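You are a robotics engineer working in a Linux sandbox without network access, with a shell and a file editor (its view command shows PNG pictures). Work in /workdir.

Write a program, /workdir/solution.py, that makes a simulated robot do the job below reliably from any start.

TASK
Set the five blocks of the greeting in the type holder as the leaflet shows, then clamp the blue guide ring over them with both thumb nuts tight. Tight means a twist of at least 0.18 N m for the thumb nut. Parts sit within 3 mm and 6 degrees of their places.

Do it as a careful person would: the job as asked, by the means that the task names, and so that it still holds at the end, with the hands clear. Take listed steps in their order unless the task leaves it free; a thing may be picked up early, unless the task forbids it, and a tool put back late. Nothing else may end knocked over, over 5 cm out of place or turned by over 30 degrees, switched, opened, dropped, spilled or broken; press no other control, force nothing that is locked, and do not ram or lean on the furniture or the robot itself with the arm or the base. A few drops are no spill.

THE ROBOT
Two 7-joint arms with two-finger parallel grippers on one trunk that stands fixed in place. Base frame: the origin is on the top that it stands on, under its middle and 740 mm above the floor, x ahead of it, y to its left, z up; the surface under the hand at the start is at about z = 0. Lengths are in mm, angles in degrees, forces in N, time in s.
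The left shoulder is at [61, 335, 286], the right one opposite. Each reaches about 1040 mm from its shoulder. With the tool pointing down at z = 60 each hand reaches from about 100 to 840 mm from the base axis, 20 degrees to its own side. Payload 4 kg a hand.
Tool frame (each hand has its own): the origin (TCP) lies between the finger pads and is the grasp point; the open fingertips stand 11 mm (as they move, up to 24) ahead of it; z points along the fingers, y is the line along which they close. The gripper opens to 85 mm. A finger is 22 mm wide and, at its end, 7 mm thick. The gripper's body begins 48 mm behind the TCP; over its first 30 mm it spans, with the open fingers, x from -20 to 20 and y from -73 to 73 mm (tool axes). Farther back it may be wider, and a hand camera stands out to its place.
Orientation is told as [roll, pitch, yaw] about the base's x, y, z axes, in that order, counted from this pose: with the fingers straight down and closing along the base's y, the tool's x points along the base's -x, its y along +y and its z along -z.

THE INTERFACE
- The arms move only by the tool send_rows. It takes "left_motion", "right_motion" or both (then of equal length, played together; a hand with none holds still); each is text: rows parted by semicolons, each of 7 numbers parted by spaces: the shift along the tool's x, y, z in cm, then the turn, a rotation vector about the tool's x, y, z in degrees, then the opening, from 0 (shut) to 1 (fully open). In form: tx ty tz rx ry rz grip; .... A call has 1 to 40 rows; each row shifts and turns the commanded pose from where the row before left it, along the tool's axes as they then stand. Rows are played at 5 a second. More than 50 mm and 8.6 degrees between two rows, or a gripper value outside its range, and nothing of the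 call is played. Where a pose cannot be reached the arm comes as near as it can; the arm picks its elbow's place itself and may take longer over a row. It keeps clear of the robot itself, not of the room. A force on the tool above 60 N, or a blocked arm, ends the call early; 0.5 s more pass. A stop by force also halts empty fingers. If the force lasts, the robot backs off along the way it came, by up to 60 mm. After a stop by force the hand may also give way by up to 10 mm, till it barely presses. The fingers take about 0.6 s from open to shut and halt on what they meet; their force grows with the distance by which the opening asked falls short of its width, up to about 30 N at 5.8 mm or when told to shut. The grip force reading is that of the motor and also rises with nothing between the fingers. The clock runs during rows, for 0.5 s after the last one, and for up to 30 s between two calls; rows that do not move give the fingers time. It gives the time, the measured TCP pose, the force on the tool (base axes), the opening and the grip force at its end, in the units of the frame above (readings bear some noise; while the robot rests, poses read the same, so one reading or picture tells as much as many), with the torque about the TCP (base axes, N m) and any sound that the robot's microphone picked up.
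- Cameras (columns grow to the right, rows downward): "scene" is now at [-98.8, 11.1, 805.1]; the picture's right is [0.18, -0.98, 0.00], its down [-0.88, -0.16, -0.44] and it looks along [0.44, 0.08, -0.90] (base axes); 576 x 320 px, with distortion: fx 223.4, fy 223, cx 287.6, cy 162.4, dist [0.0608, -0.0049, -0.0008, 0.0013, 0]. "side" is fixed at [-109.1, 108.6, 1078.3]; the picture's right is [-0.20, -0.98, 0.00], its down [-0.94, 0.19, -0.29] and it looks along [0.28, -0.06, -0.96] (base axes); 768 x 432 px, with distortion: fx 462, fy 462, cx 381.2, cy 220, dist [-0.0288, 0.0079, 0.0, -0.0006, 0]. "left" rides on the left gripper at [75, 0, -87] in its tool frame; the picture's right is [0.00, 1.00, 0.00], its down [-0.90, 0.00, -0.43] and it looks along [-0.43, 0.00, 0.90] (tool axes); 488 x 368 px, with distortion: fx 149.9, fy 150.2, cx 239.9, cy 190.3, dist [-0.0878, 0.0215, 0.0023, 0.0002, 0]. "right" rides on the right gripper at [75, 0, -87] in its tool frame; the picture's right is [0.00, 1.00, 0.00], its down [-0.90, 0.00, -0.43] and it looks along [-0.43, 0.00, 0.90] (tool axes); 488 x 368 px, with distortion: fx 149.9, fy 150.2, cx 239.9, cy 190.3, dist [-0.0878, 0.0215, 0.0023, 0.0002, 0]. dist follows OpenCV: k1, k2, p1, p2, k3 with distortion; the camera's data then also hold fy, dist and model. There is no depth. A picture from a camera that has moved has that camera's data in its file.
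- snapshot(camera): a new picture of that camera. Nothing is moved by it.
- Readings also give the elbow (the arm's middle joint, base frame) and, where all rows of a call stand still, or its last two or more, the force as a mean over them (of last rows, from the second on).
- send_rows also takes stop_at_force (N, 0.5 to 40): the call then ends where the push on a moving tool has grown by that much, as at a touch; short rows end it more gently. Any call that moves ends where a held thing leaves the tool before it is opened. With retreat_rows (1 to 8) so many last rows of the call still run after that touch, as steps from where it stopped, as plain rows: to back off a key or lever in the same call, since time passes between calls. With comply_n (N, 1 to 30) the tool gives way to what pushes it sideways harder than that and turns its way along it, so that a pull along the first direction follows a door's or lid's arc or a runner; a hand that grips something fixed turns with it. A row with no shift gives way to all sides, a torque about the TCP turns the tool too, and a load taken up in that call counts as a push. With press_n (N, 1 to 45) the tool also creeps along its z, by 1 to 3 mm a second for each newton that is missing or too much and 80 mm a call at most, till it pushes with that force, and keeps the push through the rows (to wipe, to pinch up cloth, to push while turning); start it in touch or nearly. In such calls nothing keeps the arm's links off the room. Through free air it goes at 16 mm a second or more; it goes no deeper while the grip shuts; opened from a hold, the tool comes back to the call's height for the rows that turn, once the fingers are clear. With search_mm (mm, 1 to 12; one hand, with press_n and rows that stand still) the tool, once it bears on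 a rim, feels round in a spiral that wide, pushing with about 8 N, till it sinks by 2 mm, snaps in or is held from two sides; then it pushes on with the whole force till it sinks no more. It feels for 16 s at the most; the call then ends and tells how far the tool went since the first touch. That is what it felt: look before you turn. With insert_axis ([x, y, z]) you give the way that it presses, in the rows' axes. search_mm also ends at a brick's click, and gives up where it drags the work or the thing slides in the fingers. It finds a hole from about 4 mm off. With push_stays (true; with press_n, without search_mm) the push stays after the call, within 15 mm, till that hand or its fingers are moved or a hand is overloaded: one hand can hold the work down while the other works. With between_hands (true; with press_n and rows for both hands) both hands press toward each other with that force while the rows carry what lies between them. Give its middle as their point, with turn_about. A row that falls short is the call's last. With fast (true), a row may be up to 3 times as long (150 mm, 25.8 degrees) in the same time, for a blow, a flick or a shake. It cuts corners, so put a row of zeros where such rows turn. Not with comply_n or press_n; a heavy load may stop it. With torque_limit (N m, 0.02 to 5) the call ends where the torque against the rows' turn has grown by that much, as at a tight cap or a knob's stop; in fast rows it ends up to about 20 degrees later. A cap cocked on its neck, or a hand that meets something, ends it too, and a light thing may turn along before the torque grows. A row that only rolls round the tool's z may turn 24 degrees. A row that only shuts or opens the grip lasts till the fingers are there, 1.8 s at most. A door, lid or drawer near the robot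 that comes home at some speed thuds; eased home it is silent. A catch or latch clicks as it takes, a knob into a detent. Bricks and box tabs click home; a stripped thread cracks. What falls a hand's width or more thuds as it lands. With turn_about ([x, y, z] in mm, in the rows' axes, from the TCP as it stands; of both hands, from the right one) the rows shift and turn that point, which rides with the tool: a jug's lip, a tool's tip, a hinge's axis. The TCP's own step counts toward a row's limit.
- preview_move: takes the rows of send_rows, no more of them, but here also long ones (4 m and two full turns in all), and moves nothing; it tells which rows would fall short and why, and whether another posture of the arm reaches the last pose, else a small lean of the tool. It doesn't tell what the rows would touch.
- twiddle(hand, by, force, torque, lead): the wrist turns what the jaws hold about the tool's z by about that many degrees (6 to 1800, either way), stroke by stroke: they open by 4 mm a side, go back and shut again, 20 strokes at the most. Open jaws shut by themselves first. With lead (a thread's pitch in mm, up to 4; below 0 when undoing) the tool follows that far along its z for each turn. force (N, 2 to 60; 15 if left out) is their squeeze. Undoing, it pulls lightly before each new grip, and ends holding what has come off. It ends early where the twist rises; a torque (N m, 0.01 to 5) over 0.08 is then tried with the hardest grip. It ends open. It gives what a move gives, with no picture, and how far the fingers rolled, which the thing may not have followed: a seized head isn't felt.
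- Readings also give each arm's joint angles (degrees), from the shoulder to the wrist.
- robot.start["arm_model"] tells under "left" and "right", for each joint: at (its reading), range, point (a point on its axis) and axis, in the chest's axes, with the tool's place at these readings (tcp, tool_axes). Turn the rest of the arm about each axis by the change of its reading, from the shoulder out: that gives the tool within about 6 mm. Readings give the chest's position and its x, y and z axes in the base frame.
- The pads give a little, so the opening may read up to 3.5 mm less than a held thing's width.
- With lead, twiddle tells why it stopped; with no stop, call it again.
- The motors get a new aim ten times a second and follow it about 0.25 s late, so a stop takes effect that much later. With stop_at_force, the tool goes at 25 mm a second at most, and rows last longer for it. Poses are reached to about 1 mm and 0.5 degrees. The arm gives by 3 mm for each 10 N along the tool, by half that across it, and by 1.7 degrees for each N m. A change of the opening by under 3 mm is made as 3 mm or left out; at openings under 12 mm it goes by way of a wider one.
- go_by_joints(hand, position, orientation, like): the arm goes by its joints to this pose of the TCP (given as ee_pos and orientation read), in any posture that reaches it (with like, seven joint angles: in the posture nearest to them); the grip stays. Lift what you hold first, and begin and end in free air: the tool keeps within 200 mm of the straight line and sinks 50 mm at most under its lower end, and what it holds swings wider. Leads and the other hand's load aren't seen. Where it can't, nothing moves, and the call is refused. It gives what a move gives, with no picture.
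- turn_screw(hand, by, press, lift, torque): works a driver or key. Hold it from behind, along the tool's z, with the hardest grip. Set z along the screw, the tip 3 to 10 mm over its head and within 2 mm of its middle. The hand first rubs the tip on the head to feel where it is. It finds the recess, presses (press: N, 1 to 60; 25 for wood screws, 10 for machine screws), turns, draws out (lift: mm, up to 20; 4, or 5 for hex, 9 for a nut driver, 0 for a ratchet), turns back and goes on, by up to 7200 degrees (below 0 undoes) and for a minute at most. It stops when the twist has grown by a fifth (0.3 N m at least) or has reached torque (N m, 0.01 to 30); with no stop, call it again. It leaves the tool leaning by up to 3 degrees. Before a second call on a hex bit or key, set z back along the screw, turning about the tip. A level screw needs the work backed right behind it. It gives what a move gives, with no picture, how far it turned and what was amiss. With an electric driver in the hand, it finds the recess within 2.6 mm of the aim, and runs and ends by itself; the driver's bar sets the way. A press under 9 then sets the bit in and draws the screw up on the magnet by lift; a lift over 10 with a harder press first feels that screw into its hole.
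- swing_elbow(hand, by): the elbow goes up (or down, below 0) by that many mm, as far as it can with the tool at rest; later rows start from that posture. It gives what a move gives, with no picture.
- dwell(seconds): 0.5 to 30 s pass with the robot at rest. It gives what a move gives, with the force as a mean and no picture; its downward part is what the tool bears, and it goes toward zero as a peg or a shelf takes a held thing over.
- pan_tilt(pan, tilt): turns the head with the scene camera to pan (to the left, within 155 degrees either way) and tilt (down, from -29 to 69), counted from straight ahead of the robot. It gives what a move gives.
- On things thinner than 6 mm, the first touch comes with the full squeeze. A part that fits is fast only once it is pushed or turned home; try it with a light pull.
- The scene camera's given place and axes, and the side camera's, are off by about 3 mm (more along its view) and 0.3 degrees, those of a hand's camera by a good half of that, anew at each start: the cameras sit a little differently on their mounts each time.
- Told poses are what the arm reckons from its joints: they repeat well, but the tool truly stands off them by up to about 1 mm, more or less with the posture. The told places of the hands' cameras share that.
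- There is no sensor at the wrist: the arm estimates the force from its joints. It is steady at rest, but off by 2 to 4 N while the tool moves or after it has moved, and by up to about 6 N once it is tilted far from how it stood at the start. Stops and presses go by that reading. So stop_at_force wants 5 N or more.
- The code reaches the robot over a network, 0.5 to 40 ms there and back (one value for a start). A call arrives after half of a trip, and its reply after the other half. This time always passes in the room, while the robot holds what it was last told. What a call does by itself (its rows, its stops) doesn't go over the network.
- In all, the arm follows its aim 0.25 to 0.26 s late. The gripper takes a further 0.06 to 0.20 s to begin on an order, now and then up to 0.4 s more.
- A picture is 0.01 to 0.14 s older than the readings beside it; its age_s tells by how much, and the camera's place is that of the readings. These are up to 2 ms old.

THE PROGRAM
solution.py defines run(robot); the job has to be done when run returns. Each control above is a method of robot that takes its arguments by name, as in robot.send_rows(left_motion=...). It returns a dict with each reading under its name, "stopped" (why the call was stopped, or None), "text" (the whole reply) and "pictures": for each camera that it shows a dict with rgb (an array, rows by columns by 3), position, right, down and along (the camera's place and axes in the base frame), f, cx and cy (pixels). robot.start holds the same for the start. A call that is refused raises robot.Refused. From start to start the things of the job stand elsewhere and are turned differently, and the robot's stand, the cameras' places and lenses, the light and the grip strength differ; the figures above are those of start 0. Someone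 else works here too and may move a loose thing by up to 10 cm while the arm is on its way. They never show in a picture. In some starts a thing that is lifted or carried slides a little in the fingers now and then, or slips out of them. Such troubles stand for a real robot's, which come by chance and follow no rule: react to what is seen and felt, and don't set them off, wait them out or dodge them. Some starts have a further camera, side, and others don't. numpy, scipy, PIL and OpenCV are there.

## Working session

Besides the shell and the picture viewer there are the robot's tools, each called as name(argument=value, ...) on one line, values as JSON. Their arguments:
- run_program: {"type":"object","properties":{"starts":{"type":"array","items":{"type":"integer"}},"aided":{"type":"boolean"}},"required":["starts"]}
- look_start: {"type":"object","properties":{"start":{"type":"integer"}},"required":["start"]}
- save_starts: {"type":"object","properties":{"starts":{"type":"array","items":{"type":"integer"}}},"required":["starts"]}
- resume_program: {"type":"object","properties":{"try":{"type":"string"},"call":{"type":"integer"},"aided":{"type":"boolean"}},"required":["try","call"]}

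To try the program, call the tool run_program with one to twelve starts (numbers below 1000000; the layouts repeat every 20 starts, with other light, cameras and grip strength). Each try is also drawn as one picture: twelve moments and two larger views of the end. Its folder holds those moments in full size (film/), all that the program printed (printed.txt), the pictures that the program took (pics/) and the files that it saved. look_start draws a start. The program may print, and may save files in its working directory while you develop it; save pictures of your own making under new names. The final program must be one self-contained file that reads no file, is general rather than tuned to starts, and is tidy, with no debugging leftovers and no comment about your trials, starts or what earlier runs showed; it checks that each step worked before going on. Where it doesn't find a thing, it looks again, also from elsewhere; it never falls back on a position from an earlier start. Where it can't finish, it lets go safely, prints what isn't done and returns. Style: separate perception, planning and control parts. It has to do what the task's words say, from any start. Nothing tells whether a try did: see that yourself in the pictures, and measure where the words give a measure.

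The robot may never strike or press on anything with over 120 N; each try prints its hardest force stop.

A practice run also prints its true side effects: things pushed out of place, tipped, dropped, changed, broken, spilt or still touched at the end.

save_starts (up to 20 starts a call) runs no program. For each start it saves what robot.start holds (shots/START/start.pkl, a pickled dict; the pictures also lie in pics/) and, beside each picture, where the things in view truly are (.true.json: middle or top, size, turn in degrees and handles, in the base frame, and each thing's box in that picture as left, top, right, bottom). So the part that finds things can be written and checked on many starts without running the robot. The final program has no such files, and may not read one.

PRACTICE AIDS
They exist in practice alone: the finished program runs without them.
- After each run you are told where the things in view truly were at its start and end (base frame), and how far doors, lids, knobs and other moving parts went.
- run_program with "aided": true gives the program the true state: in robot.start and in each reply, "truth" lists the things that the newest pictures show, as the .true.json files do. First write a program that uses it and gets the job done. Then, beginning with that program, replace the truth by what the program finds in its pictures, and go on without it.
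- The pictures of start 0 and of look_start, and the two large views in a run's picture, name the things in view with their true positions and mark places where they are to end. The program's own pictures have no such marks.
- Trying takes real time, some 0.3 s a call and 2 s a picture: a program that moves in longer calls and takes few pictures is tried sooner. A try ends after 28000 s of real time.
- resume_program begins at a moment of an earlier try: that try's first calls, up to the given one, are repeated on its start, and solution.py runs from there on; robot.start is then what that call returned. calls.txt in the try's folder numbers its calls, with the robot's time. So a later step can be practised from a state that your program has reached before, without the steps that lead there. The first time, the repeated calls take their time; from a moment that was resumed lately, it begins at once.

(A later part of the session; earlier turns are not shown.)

```bash
cd /workdir && cat src/e_world.py src/f_plan.py
```

```text
# ======================================================================================
# Perception: what is known to be where
# ======================================================================================

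CLOSE_RANGE = 235.0         # from farther than this a small thing is noted but not told apart
GOOD_MISFIT = 0.15
STANDING = np.array([30.0, 30.0, 0.02, 0.01, 0.01, 30.0])
NUT_STANDING = np.array([30.0, 30.0, 0.02, 0.01, 0.01, 0.01])
RING_FREEDOM = np.array([30.0, 30.0, 10.0, 3.0, 3.0, 30.0])
HALF_TURN = Pose.level((0, 0, 0), 180.0)


@dataclass(eq=False)
class Thing:
    kind: str               # a block's name, "nut", "ring", "rest", "holder" or "unknown"
    pose: Pose
    view: View = None       # the close view that the pose was last measured in
    radius: float = 0.0     # of an unknown thing
    sureness: float = 0.0   # that a block's print is read the right way up; of other things, that they are there
    placed: bool = False
    visits: int = 0


def fit_standing(view, kind, pose, mixed=(False, True)):
    return fit_part(view, kind, pose, NUT_STANDING if kind == "nut" else STANDING, mixed)


def reading_sureness(view, name, pose, misfit):
    """How much better a block fits this way round than the other; below zero if it fits worse."""
    return 2 * np.log(fit_standing(view, name, pose @ HALF_TURN, (True,))[1] / misfit)


def identify(view, island):
    """The upright block or nut that explains an island or a part of it, or None."""
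    found = []
    centre = view.on_level(island.pixels.mean(0), BLOCK_HEIGHT)
    for likeness, name, pose in glyph_guesses(view, centre, island.radius)[:2]:
        if likeness > 0.65:
            found.append((name, *fit_standing(view, name, pose)))
    brass = island.pixels[(view.masks["brass"][island.pixels[:, 1], island.pixels[:, 0]] > 0.5) | (island.radius < 20)]
    if len(brass) > 25:
        pose = Pose(view.on_level(brass.mean(0), NUT_HEIGHT - 3) - UP * (NUT_HEIGHT / 2 - 3))
        found.append(("nut", *fit_standing(view, "nut", pose, (False, False, True))))
    kind, pose, misfit = min(found, key=lambda f: f[2], default=(None, None, 1.0))
    note("identify", island.centre.round(), int(island.area), [(k, round(m, 3)) for k, _, m in found])  #dbg
    return (kind, pose, misfit) if misfit < GOOD_MISFIT else None


def is_close(view, point, extra=0.0):
    """Whether a hand's camera looks down on a point from near by."""
    sight = point - view.camera.p
    return view.tool is not None and np.linalg.norm(sight) < CLOSE_RANGE + extra and apart(point, view.camera.p) < extra - 1.15 * sight[2]


def on_floor(pose):
    return Pose.level(pose.p * [1, 1, 0], pose.yaw)


def is_gone(view, thing):
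    """Whether the picture shows bare table in the place of a small thing."""
    if np.linalg.norm(thing.pose.p - view.camera.p) > (400 if view.tool else 1400):
        return False
    spread = 5.0 if thing.kind != "unknown" and view.tool else 14.0
    points = thing.pose.p + np.array([(x, y, 0) for x in (-1, -0.5, 0, 0.5, 1) for y in (-1, -0.5, 0, 0.5, 1)]) * spread
    return view.mask_at("table", points).min() > 0.5


class World:
    """The things on the table, kept up to date by every picture that it is shown."""

    def __init__(self, leaflet):
        self.leaflet = leaflet
        self.things = []
        self.table = np.zeros(table_map(20.0).shape[:2], bool)

    def all(self, kind, placed=False):
        return [t for t in self.things if t.kind == kind and t.placed == placed]

    def one(self, kind, placed=False):
        return next(iter(self.all(kind, placed)), None)

    @property
    def holder(self):
        return self.one("holder")

    def forget(self, things):
        self.things = [t for t in self.things if t not in things]

    def replace(self, thing):
        self.forget(self.all(thing.kind))
        self.things.append(thing)

    def on_table(self, points, margin):
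        """Whether points lie well inside the hull of the table that has been seen, and not behind the leaflet's foot."""
        sides = ConvexHull(table_map(20.0)[self.table][:, :2]).equations
        along, behind, _ = np.moveaxis(self.leaflet.inverse()(points), -1, 0)
        inside = (np.asarray(points)[..., :2] @ sides[:, :2].T + sides[:, 2]).max(-1) < -margin
        return inside & ((behind < 0) | (np.abs(along) > LEAFLET_WIDTH / 2 + 0.6 * behind))

    def observe_table(self, view):
        self.table |= ndimage.binary_opening(view.mask_at("table", table_map(20.0)) > 0.9, np.ones((3, 3)))

    def observe(self, view, held=None):
        self.observe_table(view)
        if view.tool is not None:
            self.observe_leaflet(view)
        self.observe_holder(view)
        if held != "ring" and not self.one("ring", placed=True):
            self.observe_ring(view)
        self.observe_small_things(view)

    def observe_leaflet(self, view):
        def foot(eye):
            edges = Edges.line((15 - LEAFLET_WIDTH / 2, 0, 0), (LEAFLET_WIDTH / 2 - 15, 0, 0), (0, -1, 0), PAPER, 5.0)
            return edges.only(np.linalg.norm(edges.points - eye, axis=1) < 300)

        if len(foot(self.leaflet.inverse()(view.camera.p)).points) > 30:
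            fit = fit_edges([view], foot, self.leaflet, np.array([10.0, 10.0, 0.01, 0.01, 0.01, 1.0]))
            if fit.share > 0.7 and fit.count > 25:
                self.leaflet = fit.pose

    def fit_holder(self, view, pose):
        shape = partial(holder_shape, ringed=bool(self.one("ring", placed=True)))
        fit = fit_edges([view], shape, on_floor(pose), ON_TABLE, (9, 5, 3, 1.5, 1.5))
        note("holder fit", ps(fit.pose), round(fit.share, 2), fit.count, round(fit.spread))  #dbg
        return fit

    def observe_holder(self, view):
        holder = self.holder
        if holder and is_close(view, holder.pose.p, 30.0) and view.sees(holder.pose(PLATE_POINTS)).sum() > 2:
            fit = self.fit_holder(view, holder.pose)
            if fit.is_sure:
                self.move_holder(fit.pose, view)
            if fit.share > 0.6:
                return
            holder.view, holder.sureness = None, 0.0
        elif holder and view.mask_at("table", holder.pose(PLATE_POINTS)).mean() > 0.45:
            holder.view, holder.sureness = None, 0.0
        elif holder and holder.view:
            return
        for guess, score in guess_holder(view):
            fit = self.fit_holder(view, guess) if is_close(view, guess.p, 30.0) else None
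            sure = fit is not None and fit.is_sure
            if sure or score > max(1.33, holder.sureness if holder else 0.0):
                if holder is None:
                    self.things.append(Thing("holder", guess))
                self.move_holder(fit.pose if sure else guess, view if sure else None, score)
                return

    def move_holder(self, pose, view, sureness=0.0):
        """The holder keeps the way round that it had, and what is in it goes along."""
        holder = self.holder
        if abs(wrap(pose.yaw - holder.pose.yaw)) > 90:
            pose = pose @ HALF_TURN
        for thing in self.things:
            if thing.placed:
                thing.pose = pose @ holder.pose.inverse() @ thing.pose
        holder.pose, holder.view, holder.sureness, holder.visits = pose, view, sureness, 0

    def observe_ring(self, view):
        ring = self.one("ring")
        shown = ring is not None and view.sees(ring.pose(RING_POINTS)).mean() > 0.6
        if shown and view.mask_at("table", ring.pose(RING_POINTS)).mean() > 0.5:
            self.forget([ring])
            ring, shown = None, False
        guesses = [guess for guess in guess_ring(view, REST_TOP + RING_THICK) if self.on_table(guess.p, 30.0)]
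        for guess in ([ring.pose] if shown else []) + guesses:
            if is_close(view, guess.p, 30.0):
                fit = fit_edges([view], ring_shape, guess, RING_FREEDOM, (10, 6, 3, 1.5, 1.5))
                note("ring fit", ps(fit.pose), round(fit.share, 2), fit.count, round(fit.spread))  #dbg
                if fit.is_sure:
                    self.move_ring(fit.pose, view)
                    return
        if guesses and (ring is None or shown and apart(ring.pose.p, guesses[0].p) > 25):
            self.move_ring(guesses[0], None)

    def move_ring(self, pose, view):
        self.replace(Thing("ring", pose, view))
        if REST_TOP < pose.p[2] < REST_TOP + 2 * RING_THICK and pose.tilt < 4:
            self.replace(Thing("rest", on_floor(pose)))

    def observe_small_things(self, view):
        self.forget([t for t in self.things if not t.placed and t.kind in SMALL + ("unknown",) and is_gone(view, t)])
        known = [t.pose(corners(t.kind) * 1.15) for t in self.things if t.kind in SMALL and (t.placed or self.track(view, t))]
        for rest in self.all("rest"):
            known += [rest.pose(centre + CORNER_SIGNS * (half + 4)) for centre, half in REST_BARS]
        for _ in range(3):
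            count = len(known)
            for island in small_things(view, known):
                if not self.on_table(island.centre, 15.0) or not island.whole:
                    continue
                found = identify(view, island) if is_close(view, island.centre) else None
                if found:
                    known.append(self.add_part(view, *found).pose(corners(found[0]) * 1.15))
                elif view.tool is None or is_close(view, island.centre, 70.0):
                    self.add_unknown(view, island)
            if len(known) == count:
                break

    def track(self, view, thing):
        """Measure a known part anew where it was. Tells whether it is still there."""
        if not (is_close(view, thing.pose.p) and view.sees(thing.pose(corners(thing.kind)), 0.0).all()):
            return False
        pose, misfit = fit_standing(view, thing.kind, thing.pose)
        step = thing.pose.step_to(pose)
        note("track", thing.kind, step[[0, 1, 5]].round(1), round(misfit, 3))  #dbg
        if misfit > GOOD_MISFIT or np.linalg.norm(step[:3]) > 5 or abs(step[5]) > 6:
            return False
        self.update_part(view, thing, pose, misfit)
        return True

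    @staticmethod
    def update_part(view, thing, pose, misfit):
        thing.pose, thing.view = pose, view
        if thing.kind != "nut" and thing.sureness < 2:
            thing.sureness += reading_sureness(view, thing.kind, pose, misfit)
            note("sureness", thing.kind, round(thing.sureness, 2))  #dbg
            if thing.sureness < 0:
                thing.pose, thing.sureness = pose @ HALF_TURN, -thing.sureness

    def add_part(self, view, kind, pose, misfit):
        thing = Thing(kind, pose)
        self.update_part(view, thing, pose, misfit)
        reach = {"unknown": 8 + half_size(kind)[0], **dict.fromkeys(SMALL, 13.0)}
        self.forget([t for t in self.things if not t.placed and apart(t.pose.p, pose.p) < reach.get(t.kind, 0.0)])
        self.forget(self.all(kind) if kind != "nut" else [])
        self.things.append(thing)
        return thing

    def add_unknown(self, view, island):
        ring = self.one("ring")
        if ring and apart(ring.pose.p, island.centre) < 62 and not is_close(view, island.centre):
            return
        parts = view.shadow([t.pose(corners(t.kind) * 1.3) for t in self.things if t.kind in SMALL])
        if parts[island.pixels[:, 1], island.pixels[:, 0]].mean() > 0.6:
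            return
        thing = next((t for t in self.all("unknown") if apart(t.pose.p, island.centre) < 22), None)
        if thing is None:
            self.things.append(Thing("unknown", Pose(island.centre), radius=min(island.radius, 30.0), sureness=island.shore))
            return
        if is_close(view, island.centre):
            thing.pose, thing.radius = Pose(island.centre), min(island.radius, 30.0)
        thing.sureness += island.shore


# ======================================================================================
# Planning: where a hand can be
# ======================================================================================

UPPER_ARM, FOREARM = 420.8, 314.3
WRIST_LIMIT = 152.0         # of the wrist's turn; beyond it the arm has to swing its elbow out
SAFE_HEIGHT = 54.0          # everything on the table is lower than this


class Solid:
    """A box, or with rounding an upright cylinder, and the margin that is kept from it."""

    def __init__(self, pose, half, rounding=0.0, margin=2.5):
        self.pose, self.half, self.rounding, self.margin = pose, np.array(half, float), rounding, margin

    @staticmethod
    def rod(a, b, radius, margin=2.5):
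        a, b = np.array(a, float), np.array(b, float)
        length = np.linalg.norm(b - a)
        along = Rotation.align_vectors([b - a], [UP])[0].as_matrix()
        return Solid(Pose((a + b) / 2, along), (0, 0, length / 2), radius, margin)

    def distance(self, points):
        x, y, z = np.moveaxis(np.abs((points - self.pose.p) @ self.pose.R) - self.half, -1, 0)
        flat = np.hypot(np.maximum(x, 0), np.maximum(y, 0)) + np.minimum(np.maximum(x, y), 0) - self.rounding
        return np.hypot(np.maximum(flat, 0), np.maximum(z, 0)) + np.minimum(np.maximum(flat, z), 0) - self.margin


TABLE = Solid(Pose((0, 0, -100)), (3000, 3000, 100), margin=1.0)
ROBOT_SOLIDS = [Solid.rod((0, 0, 0), (0, 0, 60), 47), Solid(Pose((0, 0, 80)), (42, 22, 25)),
                Solid.rod((-5, 0, 100), (-120, 0, 700), 22), Solid.rod((-130, 0, 700), (-130, 0, 950), 120),
                *(Solid.rod((*axis, 0), (*axis, SHOULDER_Z + 55), 52, 6.0) for axis in ARM_AXIS.values())]


def room_solids(leaflet):
    """The leaflet, the wall behind it, and the parts of the robot that stand still."""
    half, top = LEAFLET_WIDTH / 2 + 8, LEAFLET_HEIGHT * np.array([0, LEAFLET_LEAN, 1])
    slope = Pose(top / 2, turn((-np.degrees(np.arctan(LEAFLET_LEAN)), 0, 0)))
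    return ROBOT_SOLIDS + [
        Solid(leaflet @ slope @ Pose((0, 35, 0)), (half, 35, np.linalg.norm(top) / 2), margin=7.0),
        Solid(leaflet @ Pose((0, (top[1] + LEAFLET_DEPTH) / 2, top[2] / 2)), (half, (LEAFLET_DEPTH - top[1]) / 2, top[2] / 2), margin=10.0),
        Solid(leaflet @ Pose((0, LEAFLET_DEPTH + 1000, 0)), (3000, 1000, 3000), margin=15.0)]


def thing_solids(thing):
    pose = thing.pose
    if thing.kind in BLOCK_LENGTH:
        return [Solid(pose, half_size(thing.kind))]
    if thing.kind == "nut":
        return [Solid(pose, (0, 0, NUT_HEIGHT / 2), NUT_RADIUS)]
    if thing.kind == "ring":
        middle = pose @ Pose(-UP * RING_THICK / 2)
        return [Solid(middle, (0, 0, RING_THICK / 2), RING_OUTER), Solid(middle, (TAB_END, TAB_WIDTH / 2, RING_THICK / 2))]
    if thing.kind == "rest":
        return [Solid(pose @ Pose(centre), half) for centre, half in REST_BARS]
    if thing.kind == "holder":
        plate = Solid(pose @ Pose(UP * PLATE_TOP / 2), (PLATE[0] / 2, PLATE[1] / 2, PLATE_TOP / 2), margin=1.5)
        return [plate] + [Solid(pose @ Pose((x, 0, top / 2)), (0, 0, top / 2), radius)
                          for x in (STUD_X, -STUD_X) for radius, top in ((COLLAR_RADIUS, COLLAR_TOP), (3.0, STUD_TOP))]
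    return [Solid(Pose((*pose.p[:2], 12.0)), (0, 0, 12.0), 0.8 * thing.radius)]


def solids(world, but=()):
    return [TABLE] + room_solids(world.leaflet) + [s for t in world.things if t not in but for s in thing_solids(t)]


@lru_cache(maxsize=None)
def hand_balls(opening):
    """Balls (x, y, z, radius) in the tool's frame that fill the hand."""
    half, tip = opening / 2, finger_reach(opening)
    finger = [(x, half + 3.75, tip - back, 3.75) for x in (-7.5, 0, 7.5) for back in (3.75, 11, 19, 27, 35)]
    for x in (-7, 7):
        finger += [(x, half + 18, tip - 48, 12), (x, 35 + 0.3 * opening, -52, 13), (x, 45 + 0.18 * opening, -72 - 0.15 * opening, 14)]
    finger += [(0, 15, -68, 22), (60, 25, -152, 30)]
    body = [(0, 0, z, 44) for z in (-110, -150, -190, -230, -270, -310)] + [(82, 0, -100, 21), (52, 0, -113, 14)]
    return np.array(finger + [(x, -y, z, r) for x, y, z, r in finger] + body, float)


def outline_points(kind):
    """Points on the outside of a thing, in its own frame."""
    if kind == "ring":
        rim = [RING_OUTER * heading(a) for a in range(0, 360, 20)]
        tabs = [(s * x, y, 0) for s in (1, -1) for x in (52, 63, TAB_END) for y in (-TAB_WIDTH / 2, 0, TAB_WIDTH / 2)]
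        return np.array(rim + tabs) - UP * RING_THICK
    if kind == "holder":
        return Edges.rectangle(*PLATE, 7.0, BRIGHT, 0.0, 8.0).points
    return np.vstack([corners(kind) * [x, 1, 1] for x in (1.0, 0.5, 0.0)])


def posture(side, poses):
    """For tool poses, with the elbow up: the wrists, the elbows, how far the arm stretches and how far the wrist bends."""
    along = np.array([pose.R[:, 2] for pose in poses])
    wrists = np.array([pose.p for pose in poses]) - WRIST_TO_TCP * along
    shoulder = np.r_[ARM_AXIS[side], SHOULDER_Z]
    way = wrists - shoulder
    stretch, radius = np.linalg.norm(way, axis=1), np.hypot(way[:, 0], way[:, 1]) + 1e-9
    lift = np.arctan2(way[:, 2], radius) + np.arccos(np.clip((UPPER_ARM ** 2 + stretch ** 2 - FOREARM ** 2) / (2 * UPPER_ARM * stretch), -1, 1))
    elbows = shoulder + UPPER_ARM * np.c_[way[:, :2] * (np.cos(lift) / radius)[:, None], np.sin(lift)]
    bend = np.degrees(np.arccos(np.clip(((wrists - elbows) * along).sum(1) / FOREARM, -1, 1)))
    return wrists, elbows, stretch, bend


def in_reach(side, poses, spare=0.0):
    wrists, _, stretch, bend = posture(side, poses)
    outside = np.linalg.norm(wrists[:, :2] - ARM_AXIS[side], axis=1) > 150
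    return bool(np.all((stretch > 246 + spare) & (stretch < 724 - spare) & (bend < 112) & outside))


def clearances(side, poses, opening, obstacles, load=None):
    """For each pose and solid, the room between the solid and the hand, the forearm and the points of a load."""
    balls = hand_balls(round(opening))
    if load is not None:
        balls = np.vstack([balls, np.c_[load, np.ones(len(load))]])
    wrists, elbows, _, _ = posture(side, poses)
    points = np.concatenate([[pose(balls[:, :3]) for pose in poses], np.stack([elbows, (elbows + wrists) / 2], 1)], 1)
    radii = np.r_[balls[:, 3], 58.0, 45.0]
    return np.array([(solid.distance(points) - radii).min(1) for solid in obstacles]).T


def polar(side, pose):
    """A tool pose as the wrist's radius and azimuth about the arm's foot, the tool's height, the wrist's turn and the lean.
    The turn is about the last joint's angle: zero with the camera on the side away from the foot."""
    yaw, lean = pose.yaw_and_lean()
    way = (pose.p - WRIST_TO_TCP * pose.R[:, 2])[:2] - ARM_AXIS[side]
    return np.array([np.hypot(*way), bearing(way), pose.p[2], wrap(yaw + 180.0 - bearing(way)), lean[0], lean[1]])


def from_polar(side, radius, azimuth, z, wrist, *lean):
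    pose = Pose.tool((*ARM_AXIS[side], z), wrist + azimuth - 180.0, (*lean, 0.0))
    return pose.shifted(radius * heading(azimuth) + WRIST_TO_TCP * pose.R[:, 2] * [1, 1, 0])


def strain(side, pose):
    """How awkward a pose is for the arm; infinite if it is out of reach."""
    wrist = abs(polar(side, pose)[3])
    if wrist > WRIST_LIMIT or not in_reach(side, [pose], 4.0):
        return np.inf
    stretch = posture(side, [pose])[2][0]
    return (wrist / WRIST_LIMIT) ** 4 + 0.2 * wrist / WRIST_LIMIT + max(0.0, 280 - stretch, stretch - 680) / 60


def can_lower(side, pose, opening, obstacles, height=45.0):
    """Whether the hand can come straight down into this pose."""
    poses = [pose.shifted(UP * height * share) for share in (0.0, 0.2, 0.5, 1.0)]
    return in_reach(side, poses) and clearances(side, poses, opening, obstacles).min() > 0


def lowest_point(pose, opening, load=None):
    balls = hand_balls(round(opening))
    lowest = (pose(balls[:, :3])[:, 2] - balls[:, 3]).min()
    return lowest if load is None else min(lowest, pose(load)[:, 2].min())


def raised(pose, opening, height, load=None):
    """The pose, moved up or down till the lowest point of the hand and its load is at this height."""
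    return pose.shifted(UP * (height - lowest_point(pose, opening, load)))


# ======================================================================================
# Planning: ways from pose to pose
# ======================================================================================

def leg_size(a, b):
    """The number of rows that a leg between two polar places takes at full speed."""
    d = b - a
    tilt = np.hypot(d[4], d[5])
    length = np.linalg.norm([d[0], d[2], np.radians(d[1]) * max(a[0], b[0])]) + np.radians(tilt) * WRIST_TO_TCP
    return max(length / 44.0, (abs(d[1] + d[3]) + tilt) / 8.0, abs(d[1]) / 6.0, abs(d[3]) / 9.0)


def eased(size):
    """Shares of a leg, one for each row, that begin and end slowly."""
    count = int(np.ceil(size)) + 3
    speeds = np.minimum(np.minimum(np.arange(1, count + 1), np.arange(count, 0, -1)) / 3.0, 1.0)
    return np.cumsum(speeds) / speeds.sum()


def routes(side, start, wrist, goal, opening, obstacles, load=None):
    """Lists of poses that lead from start to goal clear of the obstacles, the shortest first."""
    a, b = polar(side, start), polar(side, goal)
    a[3] = wrist
    needed = np.minimum(clearances(side, [start, goal], opening, obstacles, load).min(0) - 1.0, 7.0)
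    tried = []
    for lift in (0.0, 25.0, 60.0, 130.0, 250.0):
        level = min(a[2], b[2]) + lift
        first, last = (np.r_[end[:2], max(end[2], level), end[3:]] for end in (a, b))
        tried.append((lift, [a, first, last, b]))
        for radius, share in itertools.product((a[0], b[0], 290.0, 380.0, 480.0, 600.0), (0.0, 0.5, 1.0)):
            via = np.r_[radius, (first + share * (last - first))[1:3]]
            tried.append((lift, [a, first, np.r_[via, a[3:]], np.r_[via, b[3:]], last, b]))
            tried.append((lift, [a, first, np.r_[radius, first[1:]], np.r_[radius, last[1:]], last, b]))
    legs = [(lift, [(p, q) for p, q in zip(stops, stops[1:]) if np.abs(q - p).max() > 0.01]) for lift, stops in tried]
    seen = set()
    for _, way in sorted(legs, key=lambda w: w[0] / 8 + sum(leg_size(*leg) + 2 for leg in w[1])):
        key = np.round(way).tobytes()
        if key in seen:
            continue
        seen.add(key)
        probes = [from_polar(side, *(p + s * (q - p))) for p, q in way for s in np.linspace(0, 1, int(3 * leg_size(p, q)) + 3)[1:]]
        if not probes:
            yield [goal]
        elif in_reach(side, probes, -6.0) and np.all(clearances(side, probes, opening, obstacles, load) > needed):
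            yield [from_polar(side, *(p + s * (q - p))) for p, q in way for s in eased(leg_size(p, q))]


def parking_poses(side, start, wrist, world):
    """Poses high up and drawn in, the farthest from the work first."""
    obstacles, work = room_solids(world.leaflet), world.leaflet((0, -200, 0))
    options = []
    for azimuth, turned in itertools.product(np.arange(-100.0, 101.0, 5.0), np.arange(-120.0, 121.0, 30.0)):
        pose = from_polar(side, 300.0, azimuth, 520.0, turned, *(15.0 * heading(azimuth - 90))[:2])
        cost = -min(apart(pose.p, work), 620.0) + 0.5 * abs(azimuth - polar(side, start)[1]) + 0.1 * abs(turned - wrist)
        options.append((cost, pose))
    return (pose for _, pose in sorted(options, key=lambda o: o[0]) if clearances(side, [pose], FULL_OPENING, obstacles).min() > 45)


def viewpoints(side, start, wrist, point, world, height=SAFE_HEIGHT, wanted=None):
    """Poses from which the hand's camera has a close, steep view of a point, the handiest first."""
    azimuth = bearing(point[:2] - ARM_AXIS[side])
    options = []
    for turned, back, lean, lift in itertools.product(np.arange(-135.0, 136.0, 22.5), (35.0, 70.0, 5.0, 110.0), (0, 15, -15, 30, -30), (0, 40, 90)):
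        pose = Pose.tool(point, turned + azimuth - 180.0, lean * heading(azimuth + 90))
        pose = raised(pose @ Pose((-back, 0, -height)), FULL_OPENING, height + lift)
        slant = abs(back - 45) / 40 + abs(lean) / 12 + lift / 25
        fancy = abs(turned - wrist) / 120 if wanted is None else abs(turned - wanted) / 12
        options.append((slant + fancy + apart(pose.p, start.p) / 400 + (abs(turned) / WRIST_LIMIT) ** 4, pose))
    obstacles = solids(world)
    for _, pose in sorted(options, key=lambda o: o[0]):
        sight = np.linspace(pose(CAMERA_AT), point, 12)[:8]
        if strain(side, pose) < np.inf and clearances(side, [pose], FULL_OPENING, obstacles).min() > 6 \
                and all(solid.distance(sight).min() > 35 for solid in ROBOT_SOLIDS):
            yield pose
```

```bash
cd /workdir && cat src/g_grasp.py src/m_arm.py
```

```text
# ======================================================================================
# Planning: grasps, and the moves that bring a thing to its seat
# ======================================================================================

LEANS = (0.0, 12.0, -12.0, 24.0, -24.0, 36.0, -36.0)
WEDGE = 12.0                # the tilt with which the last block is worked in between the others
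TOP_GRIP = 4.7              # how much of the last block the fingers hold
FINGER_HALF = 11.0


@dataclass
class Grasp:
    tool: Pose              # in the frame of the thing
    width: float
    opening: float          # on the way to the thing
    release: float          # on the way from it
    effort: float


@dataclass
class Move:
    side: str
    grasp: Grasp
    target: Pose            # of the thing: its seat, or a free spot on the way there
    final: bool


def grasps_at(tips, yaw, width, lean=0.0, effort=0.0, gaps=(7.0, 3.5)):
    """Grasps that lean about the closing line, with the lower corners of the fingertips at the height of a point."""
    lift = FINGER_HALF * abs(np.sin(np.radians(lean)))
    tool = Pose.tool(tips + UP * lift, yaw) @ Pose(R=turn((0, lean, 0))) @ Pose(-UP * finger_reach(width))
    return [Grasp(tool, width, width + 2 * gap, width + 5.0, effort + abs(lean) / 30 + (gaps[0] - gap) / 8) for gap in gaps]


def ring_grasps(pose, leans):
    """By the wall, so that the ring stays round; the fingertips stay clear of what it lies on."""
    depth = min(RING_THICK + 1.5, pose.p[2] - 1.5)
    return [grasp for angle in (90, 270, 70, 110, 250, 290) for flip in (90, -90) for lean in leans
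            for grasp in grasps_at(39.1 * heading(angle) - UP * min(depth + FINGER_HALF * abs(np.sin(np.radians(lean))), pose.p[2] - 1.5),
                                   angle + flip, 11.2, lean, abs(wrap(angle - 90, 180)) / 20, (5.5,))]


def seating_grasps(kind, pose):
    """The grasps in which a thing can be put into its seat."""
    if kind == "ring":
        return ring_grasps(pose, LEANS[:5])
    if kind == "nut":
        return [grasp for yaw in range(0, 360, 15) for grasp in grasps_at(UP * (4 - NUT_HEIGHT / 2), yaw, 2 * NUT_RADIUS)]
    if kind == "lovely":
        return [grasp for yaw in (90, 270) for grasp in grasps_at(UP * (BLOCK_HEIGHT / 2 - TOP_GRIP), yaw, BLOCK_LENGTH[kind])]
    return [grasp for yaw in (0, 180) for grasp in grasps_at(UP * (11 - BLOCK_HEIGHT / 2), yaw, BLOCK_WIDTH)]


def carrying_grasps(kind, pose):
    """The grasps in which a thing can be set down elsewhere on the table."""
    if kind == "ring":
        return ring_grasps(Pose(UP * RING_THICK), LEANS[:3])
    if kind == "holder":
        return [grasp for y in (33.7, -33.7) for yaw in (0, 180) for lean in LEANS[:5]
                for grasp in grasps_at(np.array([0, y, POCKET_FLOOR + 1.5]), yaw, 24.4, lean, gaps=(7.5,))]
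    tips = UP * (3.0 - half_size(kind)[2])
    if kind == "nut":
        return [grasp for yaw in range(0, 360, 30) for lean in LEANS for grasp in grasps_at(tips, yaw, 2 * NUT_RADIUS, lean)]
    return [grasp for yaw, width in ((0, BLOCK_WIDTH), (90, BLOCK_LENGTH[kind])) for flip in (0, 180) for lean in LEANS
            for grasp in grasps_at(tips + UP * 4, yaw + flip, width, lean, yaw / 300)]


def seats(kind, world):
    """Poses in the holder's frame in which a thing is where it belongs."""
    if kind in SLOTS:
        return [Pose((*SLOTS[kind], POCKET_FLOOR + BLOCK_HEIGHT / 2))]
    if kind == "ring":
        return [Pose.level(UP * (COLLAR_TOP + RING_THICK), yaw) for yaw in (0, 180)]
    taken = [world.holder.pose.inverse()(nut.pose.p)[0] for nut in world.all("nut", placed=True)]
    studs = [x for x in (STUD_X, -STUD_X) if all(x * other < 0 for other in taken)]
    return [Pose.level((x, 0, COLLAR_TOP + RING_THICK + NUT_HEIGHT / 2), yaw) for x in studs for yaw in range(0, 360, 45)]


def wedged(seat, sign, share=1.0):
    """The last block's pose, tilted so that its foot leads with the edge on the side of that sign."""
    edge = Pose((0, sign * BLOCK_WIDTH / 2, -BLOCK_HEIGHT / 2))
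    return seat @ edge @ Pose(R=turn((-sign * share * WEDGE, 0, 0))) @ edge.inverse()


def wedge_sides(side, seat, grasp, obstacles):
    """The sides to which the hand can tilt the last block, the easier first."""
    tools = {sign: wedged(seat.shifted(UP * BLOCK_HEIGHT), sign) @ grasp.tool for sign in (1, -1)}
    return sorted((sign for sign, tool in tools.items() if strain(side, tool) < np.inf and can_lower(side, tool, grasp.width, obstacles, 20.0)),
                  key=lambda sign: strain(side, tools[sign]))


def seat_strain(side, kind, tool):
    """A nut is begun with the wrist in the middle of its range."""
    return strain(side, tool) + (np.inf if kind == "nut" and abs(polar(side, tool)[3]) > 50 else 0.0)


def can_seat(side, kind, seat, grasp, obstacles):
    tool = seat @ grasp.tool
    if seat_strain(side, kind, tool) == np.inf or not can_lower(side, tool, grasp.release, obstacles):
        return False
    if kind == "nut":
        sweep = [tool @ Pose.level((0, 0, 0), angle) for angle in range(0, 360, 30)]
        return clearances(side, sweep, 40.0, [solid for solid in obstacles if solid not in ROBOT_SOLIDS]).min() > 0
    return kind != "lovely" or bool(wedge_sides(side, seat, grasp, obstacles))


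def round_holder(world, but=()):
    """The obstacles to a hand that works in the holder."""
    return solids(world, [t for t in world.things if t.placed or t.kind == "holder" or t in but])


def takes(side, pose, grasps, obstacles):
    """(cost, grasp) of the grasps in which a hand can take a thing that lies so, the easiest first."""
    for cost, grasp in sorted(((strain(side, pose @ grasp.tool) + grasp.effort, grasp) for grasp in grasps), key=lambda o: o[0]):
        if cost < np.inf and can_lower(side, pose @ grasp.tool, grasp.opening, obstacles):
            yield cost, grasp


def direct_move(side, thing, pose, world, holder=None):
    """The move that brings a thing from this pose straight into its seat, or None."""
    obstacles, round_it = solids(world, [thing]), round_holder(world, [thing])
    targets = [(holder or world.holder.pose) @ seat for seat in seats(thing.kind, world)]
    options = []
    for cost, grasp in itertools.islice(takes(side, pose, seating_grasps(thing.kind, pose), obstacles), 6):
        options += [(cost + seat_strain(side, thing.kind, target @ grasp.tool), grasp, target) for target in targets]
    for cost, grasp, target in sorted(options, key=lambda o: o[0]):
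        if cost < np.inf and can_seat(side, thing.kind, target, grasp, round_it):
            return Move(side, grasp, target, True)
    return None


def is_free(world, kind, pose, obstacles, room):
    points = pose(outline_points(kind))
    return world.on_table(points, 40.0).all() and all(solid.distance(points).min() > room for solid in obstacles if solid is not TABLE)


def free_spots(kind, near, side, world, obstacles):
    """Places on the table that suit an arm and have room all round, the nearest to a point first."""
    height, size = (RING_THICK, TAB_END) if kind == "ring" else (half_size(kind)[2], half_size(kind)[0])
    spots = table_map(20.0)[ndimage.binary_erosion(world.table)] + UP * height
    radius = np.linalg.norm(spots[:, :2] - ARM_AXIS[side], axis=1)
    room = np.min([solid.distance(spots) for solid in obstacles if solid is not TABLE], 0) - size
    cost = np.linalg.norm(spots - near, axis=1) + 3 * np.maximum(np.abs(radius - 470) - 160, 0) + 3 * np.maximum(40 - room, 0)
    good = (radius > 260) & (radius < 700) & (room > 15) & world.on_table(spots, 50.0 + size)
    return spots[good][np.argsort(cost[good])]


def relay_move(side, main, thing, world):
    """A move to a free spot from which the main arm can bring the thing straight into its seat, or None."""
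    obstacles = solids(world, [thing])
    options = list(itertools.islice(takes(side, thing.pose, carrying_grasps(thing.kind, thing.pose), obstacles), 4))
    spots = [spot for spot in free_spots(thing.kind, (thing.pose.p + world.holder.pose.p) / 2, main, world, obstacles)
             if 200 < apart(spot, ARM_AXIS[side]) < 760]
    for spot in spots[:60:2] if options else ():
        targets = [Pose.level(spot, thing.pose.yaw + turned) for turned in range(0, 360, 30)]
        pairs = [(cost + strain(side, target @ grasp.tool) + abs(wrap(target.yaw - thing.pose.yaw)) / 400, grasp, target)
                 for cost, grasp in options for target in targets]
        for cost, grasp, target in sorted(pairs, key=lambda o: o[0])[:12]:
            if cost < np.inf and can_lower(side, target @ grasp.tool, grasp.opening, obstacles) and direct_move(main, thing, target, world):
                return Move(side, grasp, target, False)
    return None


def other(side):
    return "left" if side == "right" else "right"


def next_move(main, thing, world):
    return (direct_move(main, thing, thing.pose, world) or relay_move(main, main, thing, world)
            or relay_move(other(main), main, thing, world))


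def drop_off(side, kind, grasp, near, world):
    """Poses on the table in which a held thing can be set down."""
    obstacles = solids(world)
    for spot in free_spots(kind, near, side, world, obstacles)[::3]:
        targets = sorted((Pose.level(spot, yaw) for yaw in range(0, 360, 30)), key=lambda t: strain(side, t @ grasp.tool))
        for target in targets[:3]:
            if strain(side, target @ grasp.tool) < np.inf and can_lower(side, target @ grasp.tool, grasp.opening, obstacles):
                yield target


def is_workable(side, holder, world):
    """Whether an arm can put all that is still to come into a holder that stands so."""
    obstacles = [TABLE] + room_solids(world.leaflet)
    studs = [holder((x, 0, 55.0)) for x in (STUD_X, -STUD_X)]
    if not in_reach(side, [Pose.tool(stud, 0.0) for stud in studs], 12.0):
        return False
    for kind in (*SLOTS, "ring", "nut"):
        if kind != "nut" and world.one(kind, placed=True):
            continue
        grasps = seating_grasps(kind, Pose(UP * (REST_TOP + RING_THICK)))
        for _, alike in itertools.groupby(seats(kind, world), key=lambda seat: seat.p[0]):
            if not any(can_seat(side, kind, holder @ seat, grasp, obstacles) for seat in alike for grasp in grasps):
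                return False
    return True


def holder_slide(side, main, world):
    """The shortest straight slide of the holder to where the main arm can work in it, or None."""
    holder, obstacles = world.holder, round_holder(world)
    options = list(takes(side, holder.pose, carrying_grasps("holder", holder.pose), obstacles))
    for distance, turned, direction in itertools.product((15, 30, 45, 65, 90, 120, 160), (0, 20, -20), range(0, 360, 20)) if options else ():
        way = [holder.pose.nudged(share * np.r_[distance * heading(direction), 0, 0, turned]) for share in np.linspace(0.2, 1, 5)]
        short = way[-1].shifted(-8 * heading(direction))
        if all(is_free(world, "holder", pose, obstacles, 3.0) for pose in way) and is_workable(main, way[-1], world) and is_workable(main, short, world):
            for _, grasp in options:
                if all(strain(side, pose @ grasp.tool) < np.inf and can_lower(side, pose @ grasp.tool, grasp.opening, obstacles) for pose in way):
                    return Move(side, grasp, way[-1], False)
    return None


def burden(side, holder, world):
    """A rough count of the extra moves that the job takes with this arm as the main one."""
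    total = 0.0 if is_workable(side, holder, world) else 3.5
    for thing in world.things:
        if thing.kind in SMALL + ("ring",) and not thing.placed and not direct_move(side, thing, thing.pose, world, holder):
            reached = any(takes(side, thing.pose, carrying_grasps(thing.kind, thing.pose), solids(world, [thing])))
            total += (1.0 if reached else 3.0) * (3.0 if thing.kind == "ring" else 1.0)
    return total + abs(apart(holder.p, ARM_AXIS[side]) - 450) / 200


# ======================================================================================
# Control: one arm
# ======================================================================================

TOUCH_FORCE = 5.0
MAX_ROWS = 40


class Setback(Exception):
    """A step has not worked; it can be begun again."""


class GiveUp(Exception):
    """The job cannot be finished."""


@dataclass
class Load:
    kind: str
    grasp: Grasp
    hold: Pose              # the thing in the tool's frame


class Arm:
    """Moves one hand, and keeps track of the pose that it is told (aim) and the one that it has (pose)."""

    def __init__(self, robot, side):
        self.robot, self.side = robot, side
        self.read(robot.start)
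        self.aim = self.pose
        self.asked_opening = FULL_OPENING
        self.camera_to_tool = View(robot.start["pictures"][side]).told.inverse() @ self.pose
        self.mount = None
        self.load = None
        self.parked = False

    def read(self, reply):
        def reading(name):
            return np.array(reply[f"{self.side}_{name}"], float)

        self.pose = Pose(reading("ee_pos"), Rotation.from_euler("xyz", reading("orientation"), degrees=True).as_matrix() @ TOOL_DOWN)
        self.opening = float(reading("grip_width"))
        self.elbow, self.last_joint = reading("elbow"), reading("joint angles")[6]
        self.stopped = reply["stopped"] or ""
        self.reply = reply  #dbg

    @property
    def wrist(self):
        """The wrist's turn, counted on from the real angle of the last joint."""
        joint = self.last_joint * (1 if self.side == "right" else -1)
        return joint + wrap(polar(self.side, self.aim)[3] - joint)

    @property
    def load_points(self):
        return self.load.hold(outline_points(self.load.kind)) if self.load else None

    def solids(self):
        wrist = self.pose((0, 0, -WRIST_TO_TCP))
        return [Solid.rod((*ARM_AXIS[self.side], SHOULDER_Z), self.elbow, 60), Solid.rod(self.elbow, wrist, 55),
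                Solid.rod(wrist, self.pose((0, 0, 25)), 85)]

    def snapshot(self):
        view = View(self.robot.snapshot(camera=self.side)["pictures"][self.side], opening=self.opening)
        view.tool = view.told @ self.camera_to_tool
        return view if self.mount is None else view.remount(self.mount)

    def motion(self, poses):
        steps = (a.inverse() @ b for a, b in zip([self.aim, *poses], poses))
        rows = (" ".join(f"{v:.4f}" for v in (*step.p / 10, *turn_vector(step.R), self.asked_opening / FULL_OPENING)) for step in steps)
        return {self.side + "_motion": ";".join(rows)}

    def can_follow(self, poses):
        stride = -(-len(poses) // MAX_ROWS)
        try:
            text = self.robot.preview_move(**self.motion(poses[::-stride][::-1]))["text"]
        except self.robot.Refused:
            return False
        if "fall short" in text: note("preview", text[:300])  #dbg
        return "fall short" not in text

    def follow(self, poses, **options):
        """Go through the poses, one row each. Tells whether the last was reached without a touch."""
        self.parked = False
        for first in range(0, len(poses), MAX_ROWS):
            part, begin = poses[first:first + MAX_ROWS], self.aim
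            self.read(self.robot.send_rows(**self.motion(part), **options))
            self.aim = part[-1]
            if self.stopped:
                self.take_stop(begin)
                return False
            miss = self.aim.step_to(self.pose)
            if np.linalg.norm(miss[:3]) > 12 or np.linalg.norm(miss[3:]) > 5:
                self.aim = self.pose
                raise Setback("the arm fell short")
        return True

    def take_stop(self, begin):
        """Find the aim after a stop. Anything but a touch that was asked for is a setback."""
        way = self.aim.p - begin.p
        if "row's line" in self.stopped and np.linalg.norm(way) > 0.01:
            self.aim = self.aim.shifted(way * (way @ (self.pose.p - self.aim.p)) / (way @ way))
            return
        self.aim = self.pose
        raise Setback(self.stopped)

    def steps(self, start, goal, step, angle=6.0):
        way = start.step_to(goal)
        count = max(1, int(np.ceil(max(np.linalg.norm(way[:3]) / step, np.linalg.norm(way[3:]) / angle))))
        return [start.nudged(way * (i + 1) / count) for i in range(count)]

    def through(self, *goals, step=12.0, angle=6.0):
        """Straight from goal to goal."""
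        poses = [pose for a, b in zip([self.aim, *goals], goals) for pose in self.steps(a, b, step, angle)]
        self.follow(poses + poses[-1:])

    def rise(self, by, step=12.0):
        self.through(self.aim.shifted(UP * by), step=step)

    def lower(self, by, slow=8.0, force=TOUCH_FORCE):
        """Straight down, the last part slowly, till something is felt. Tells whether it was.
        The force reading is coarse, so only a stop that comes again at the same height counts."""
        goal, last = self.aim.shifted(-UP * by), np.inf
        while self.aim.p[2] > goal.p[2] + 0.3:
            brake = goal.shifted(UP * min(slow, self.aim.p[2] - goal.p[2]))
            poses = self.steps(self.aim, brake, 5.0) + self.steps(brake, goal, 1.5)
            if self.follow(poses, stop_at_force=force):
                return False
            if last - self.pose.p[2] < 0.8:
                return True
            last = self.pose.p[2]
        return True

    def settle(self, goal, tolerance=0.4, tries=3):
        """Come down onto a pose from just above it, and again till the reading agrees with it."""
        self.through(goal.shifted(UP * 4), goal)
        for _ in range(tries - 1):
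            miss = self.pose.step_to(goal)
            if np.hypot(*miss[:2]) < tolerance and abs(miss[5]) < 0.7 * tolerance:
                break
            aim = self.aim.nudged(0.7 * miss)
            self.through(aim.shifted(UP * 4), aim)
        note("settle", self.pose.step_to(goal).round(2))  #dbg

    def grip(self, opening):
        self.asked_opening = float(np.clip(opening, 0, FULL_OPENING))
        self.follow([self.aim] * 2)

    def travel(self, goal, obstacles):
        """Go to a pose on a way that is clear of the obstacles. Tells whether there was one."""
        for _ in range(2):
            self.trust_reading()
            ways = routes(self.side, self.aim, self.wrist, goal, self.opening, obstacles, self.load_points)
            poses = next(filter(self.can_follow, itertools.islice(ways, 5)), None)
            if poses is None:
                note("no way to", ps(goal))  #dbg
                return False
            self.follow(poses + poses[-1:])
            if np.linalg.norm(self.pose.p - goal.p) < 2.5:
                break
        self.raise_elbow()
        return True

    def trust_reading(self):
        """In free air the hand is where it is told to be; what stops have left uncertain ends here."""
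        miss = self.aim.step_to(self.pose)
        if np.linalg.norm(miss[:3]) > 1.6 or np.linalg.norm(miss[3:]) > 0.8:
            self.aim = self.pose

    def raise_elbow(self):
        upright = posture(self.side, [self.pose])[1][0]
        if np.linalg.norm(upright - self.elbow) > 110 and upright[2] - self.elbow[2] > 12:
            self.read(self.robot.swing_elbow(hand=self.side, by=float(upright[2] - self.elbow[2])))
            note("elbow", upright.round(), self.elbow)  #dbg
            self.trust_reading()
```

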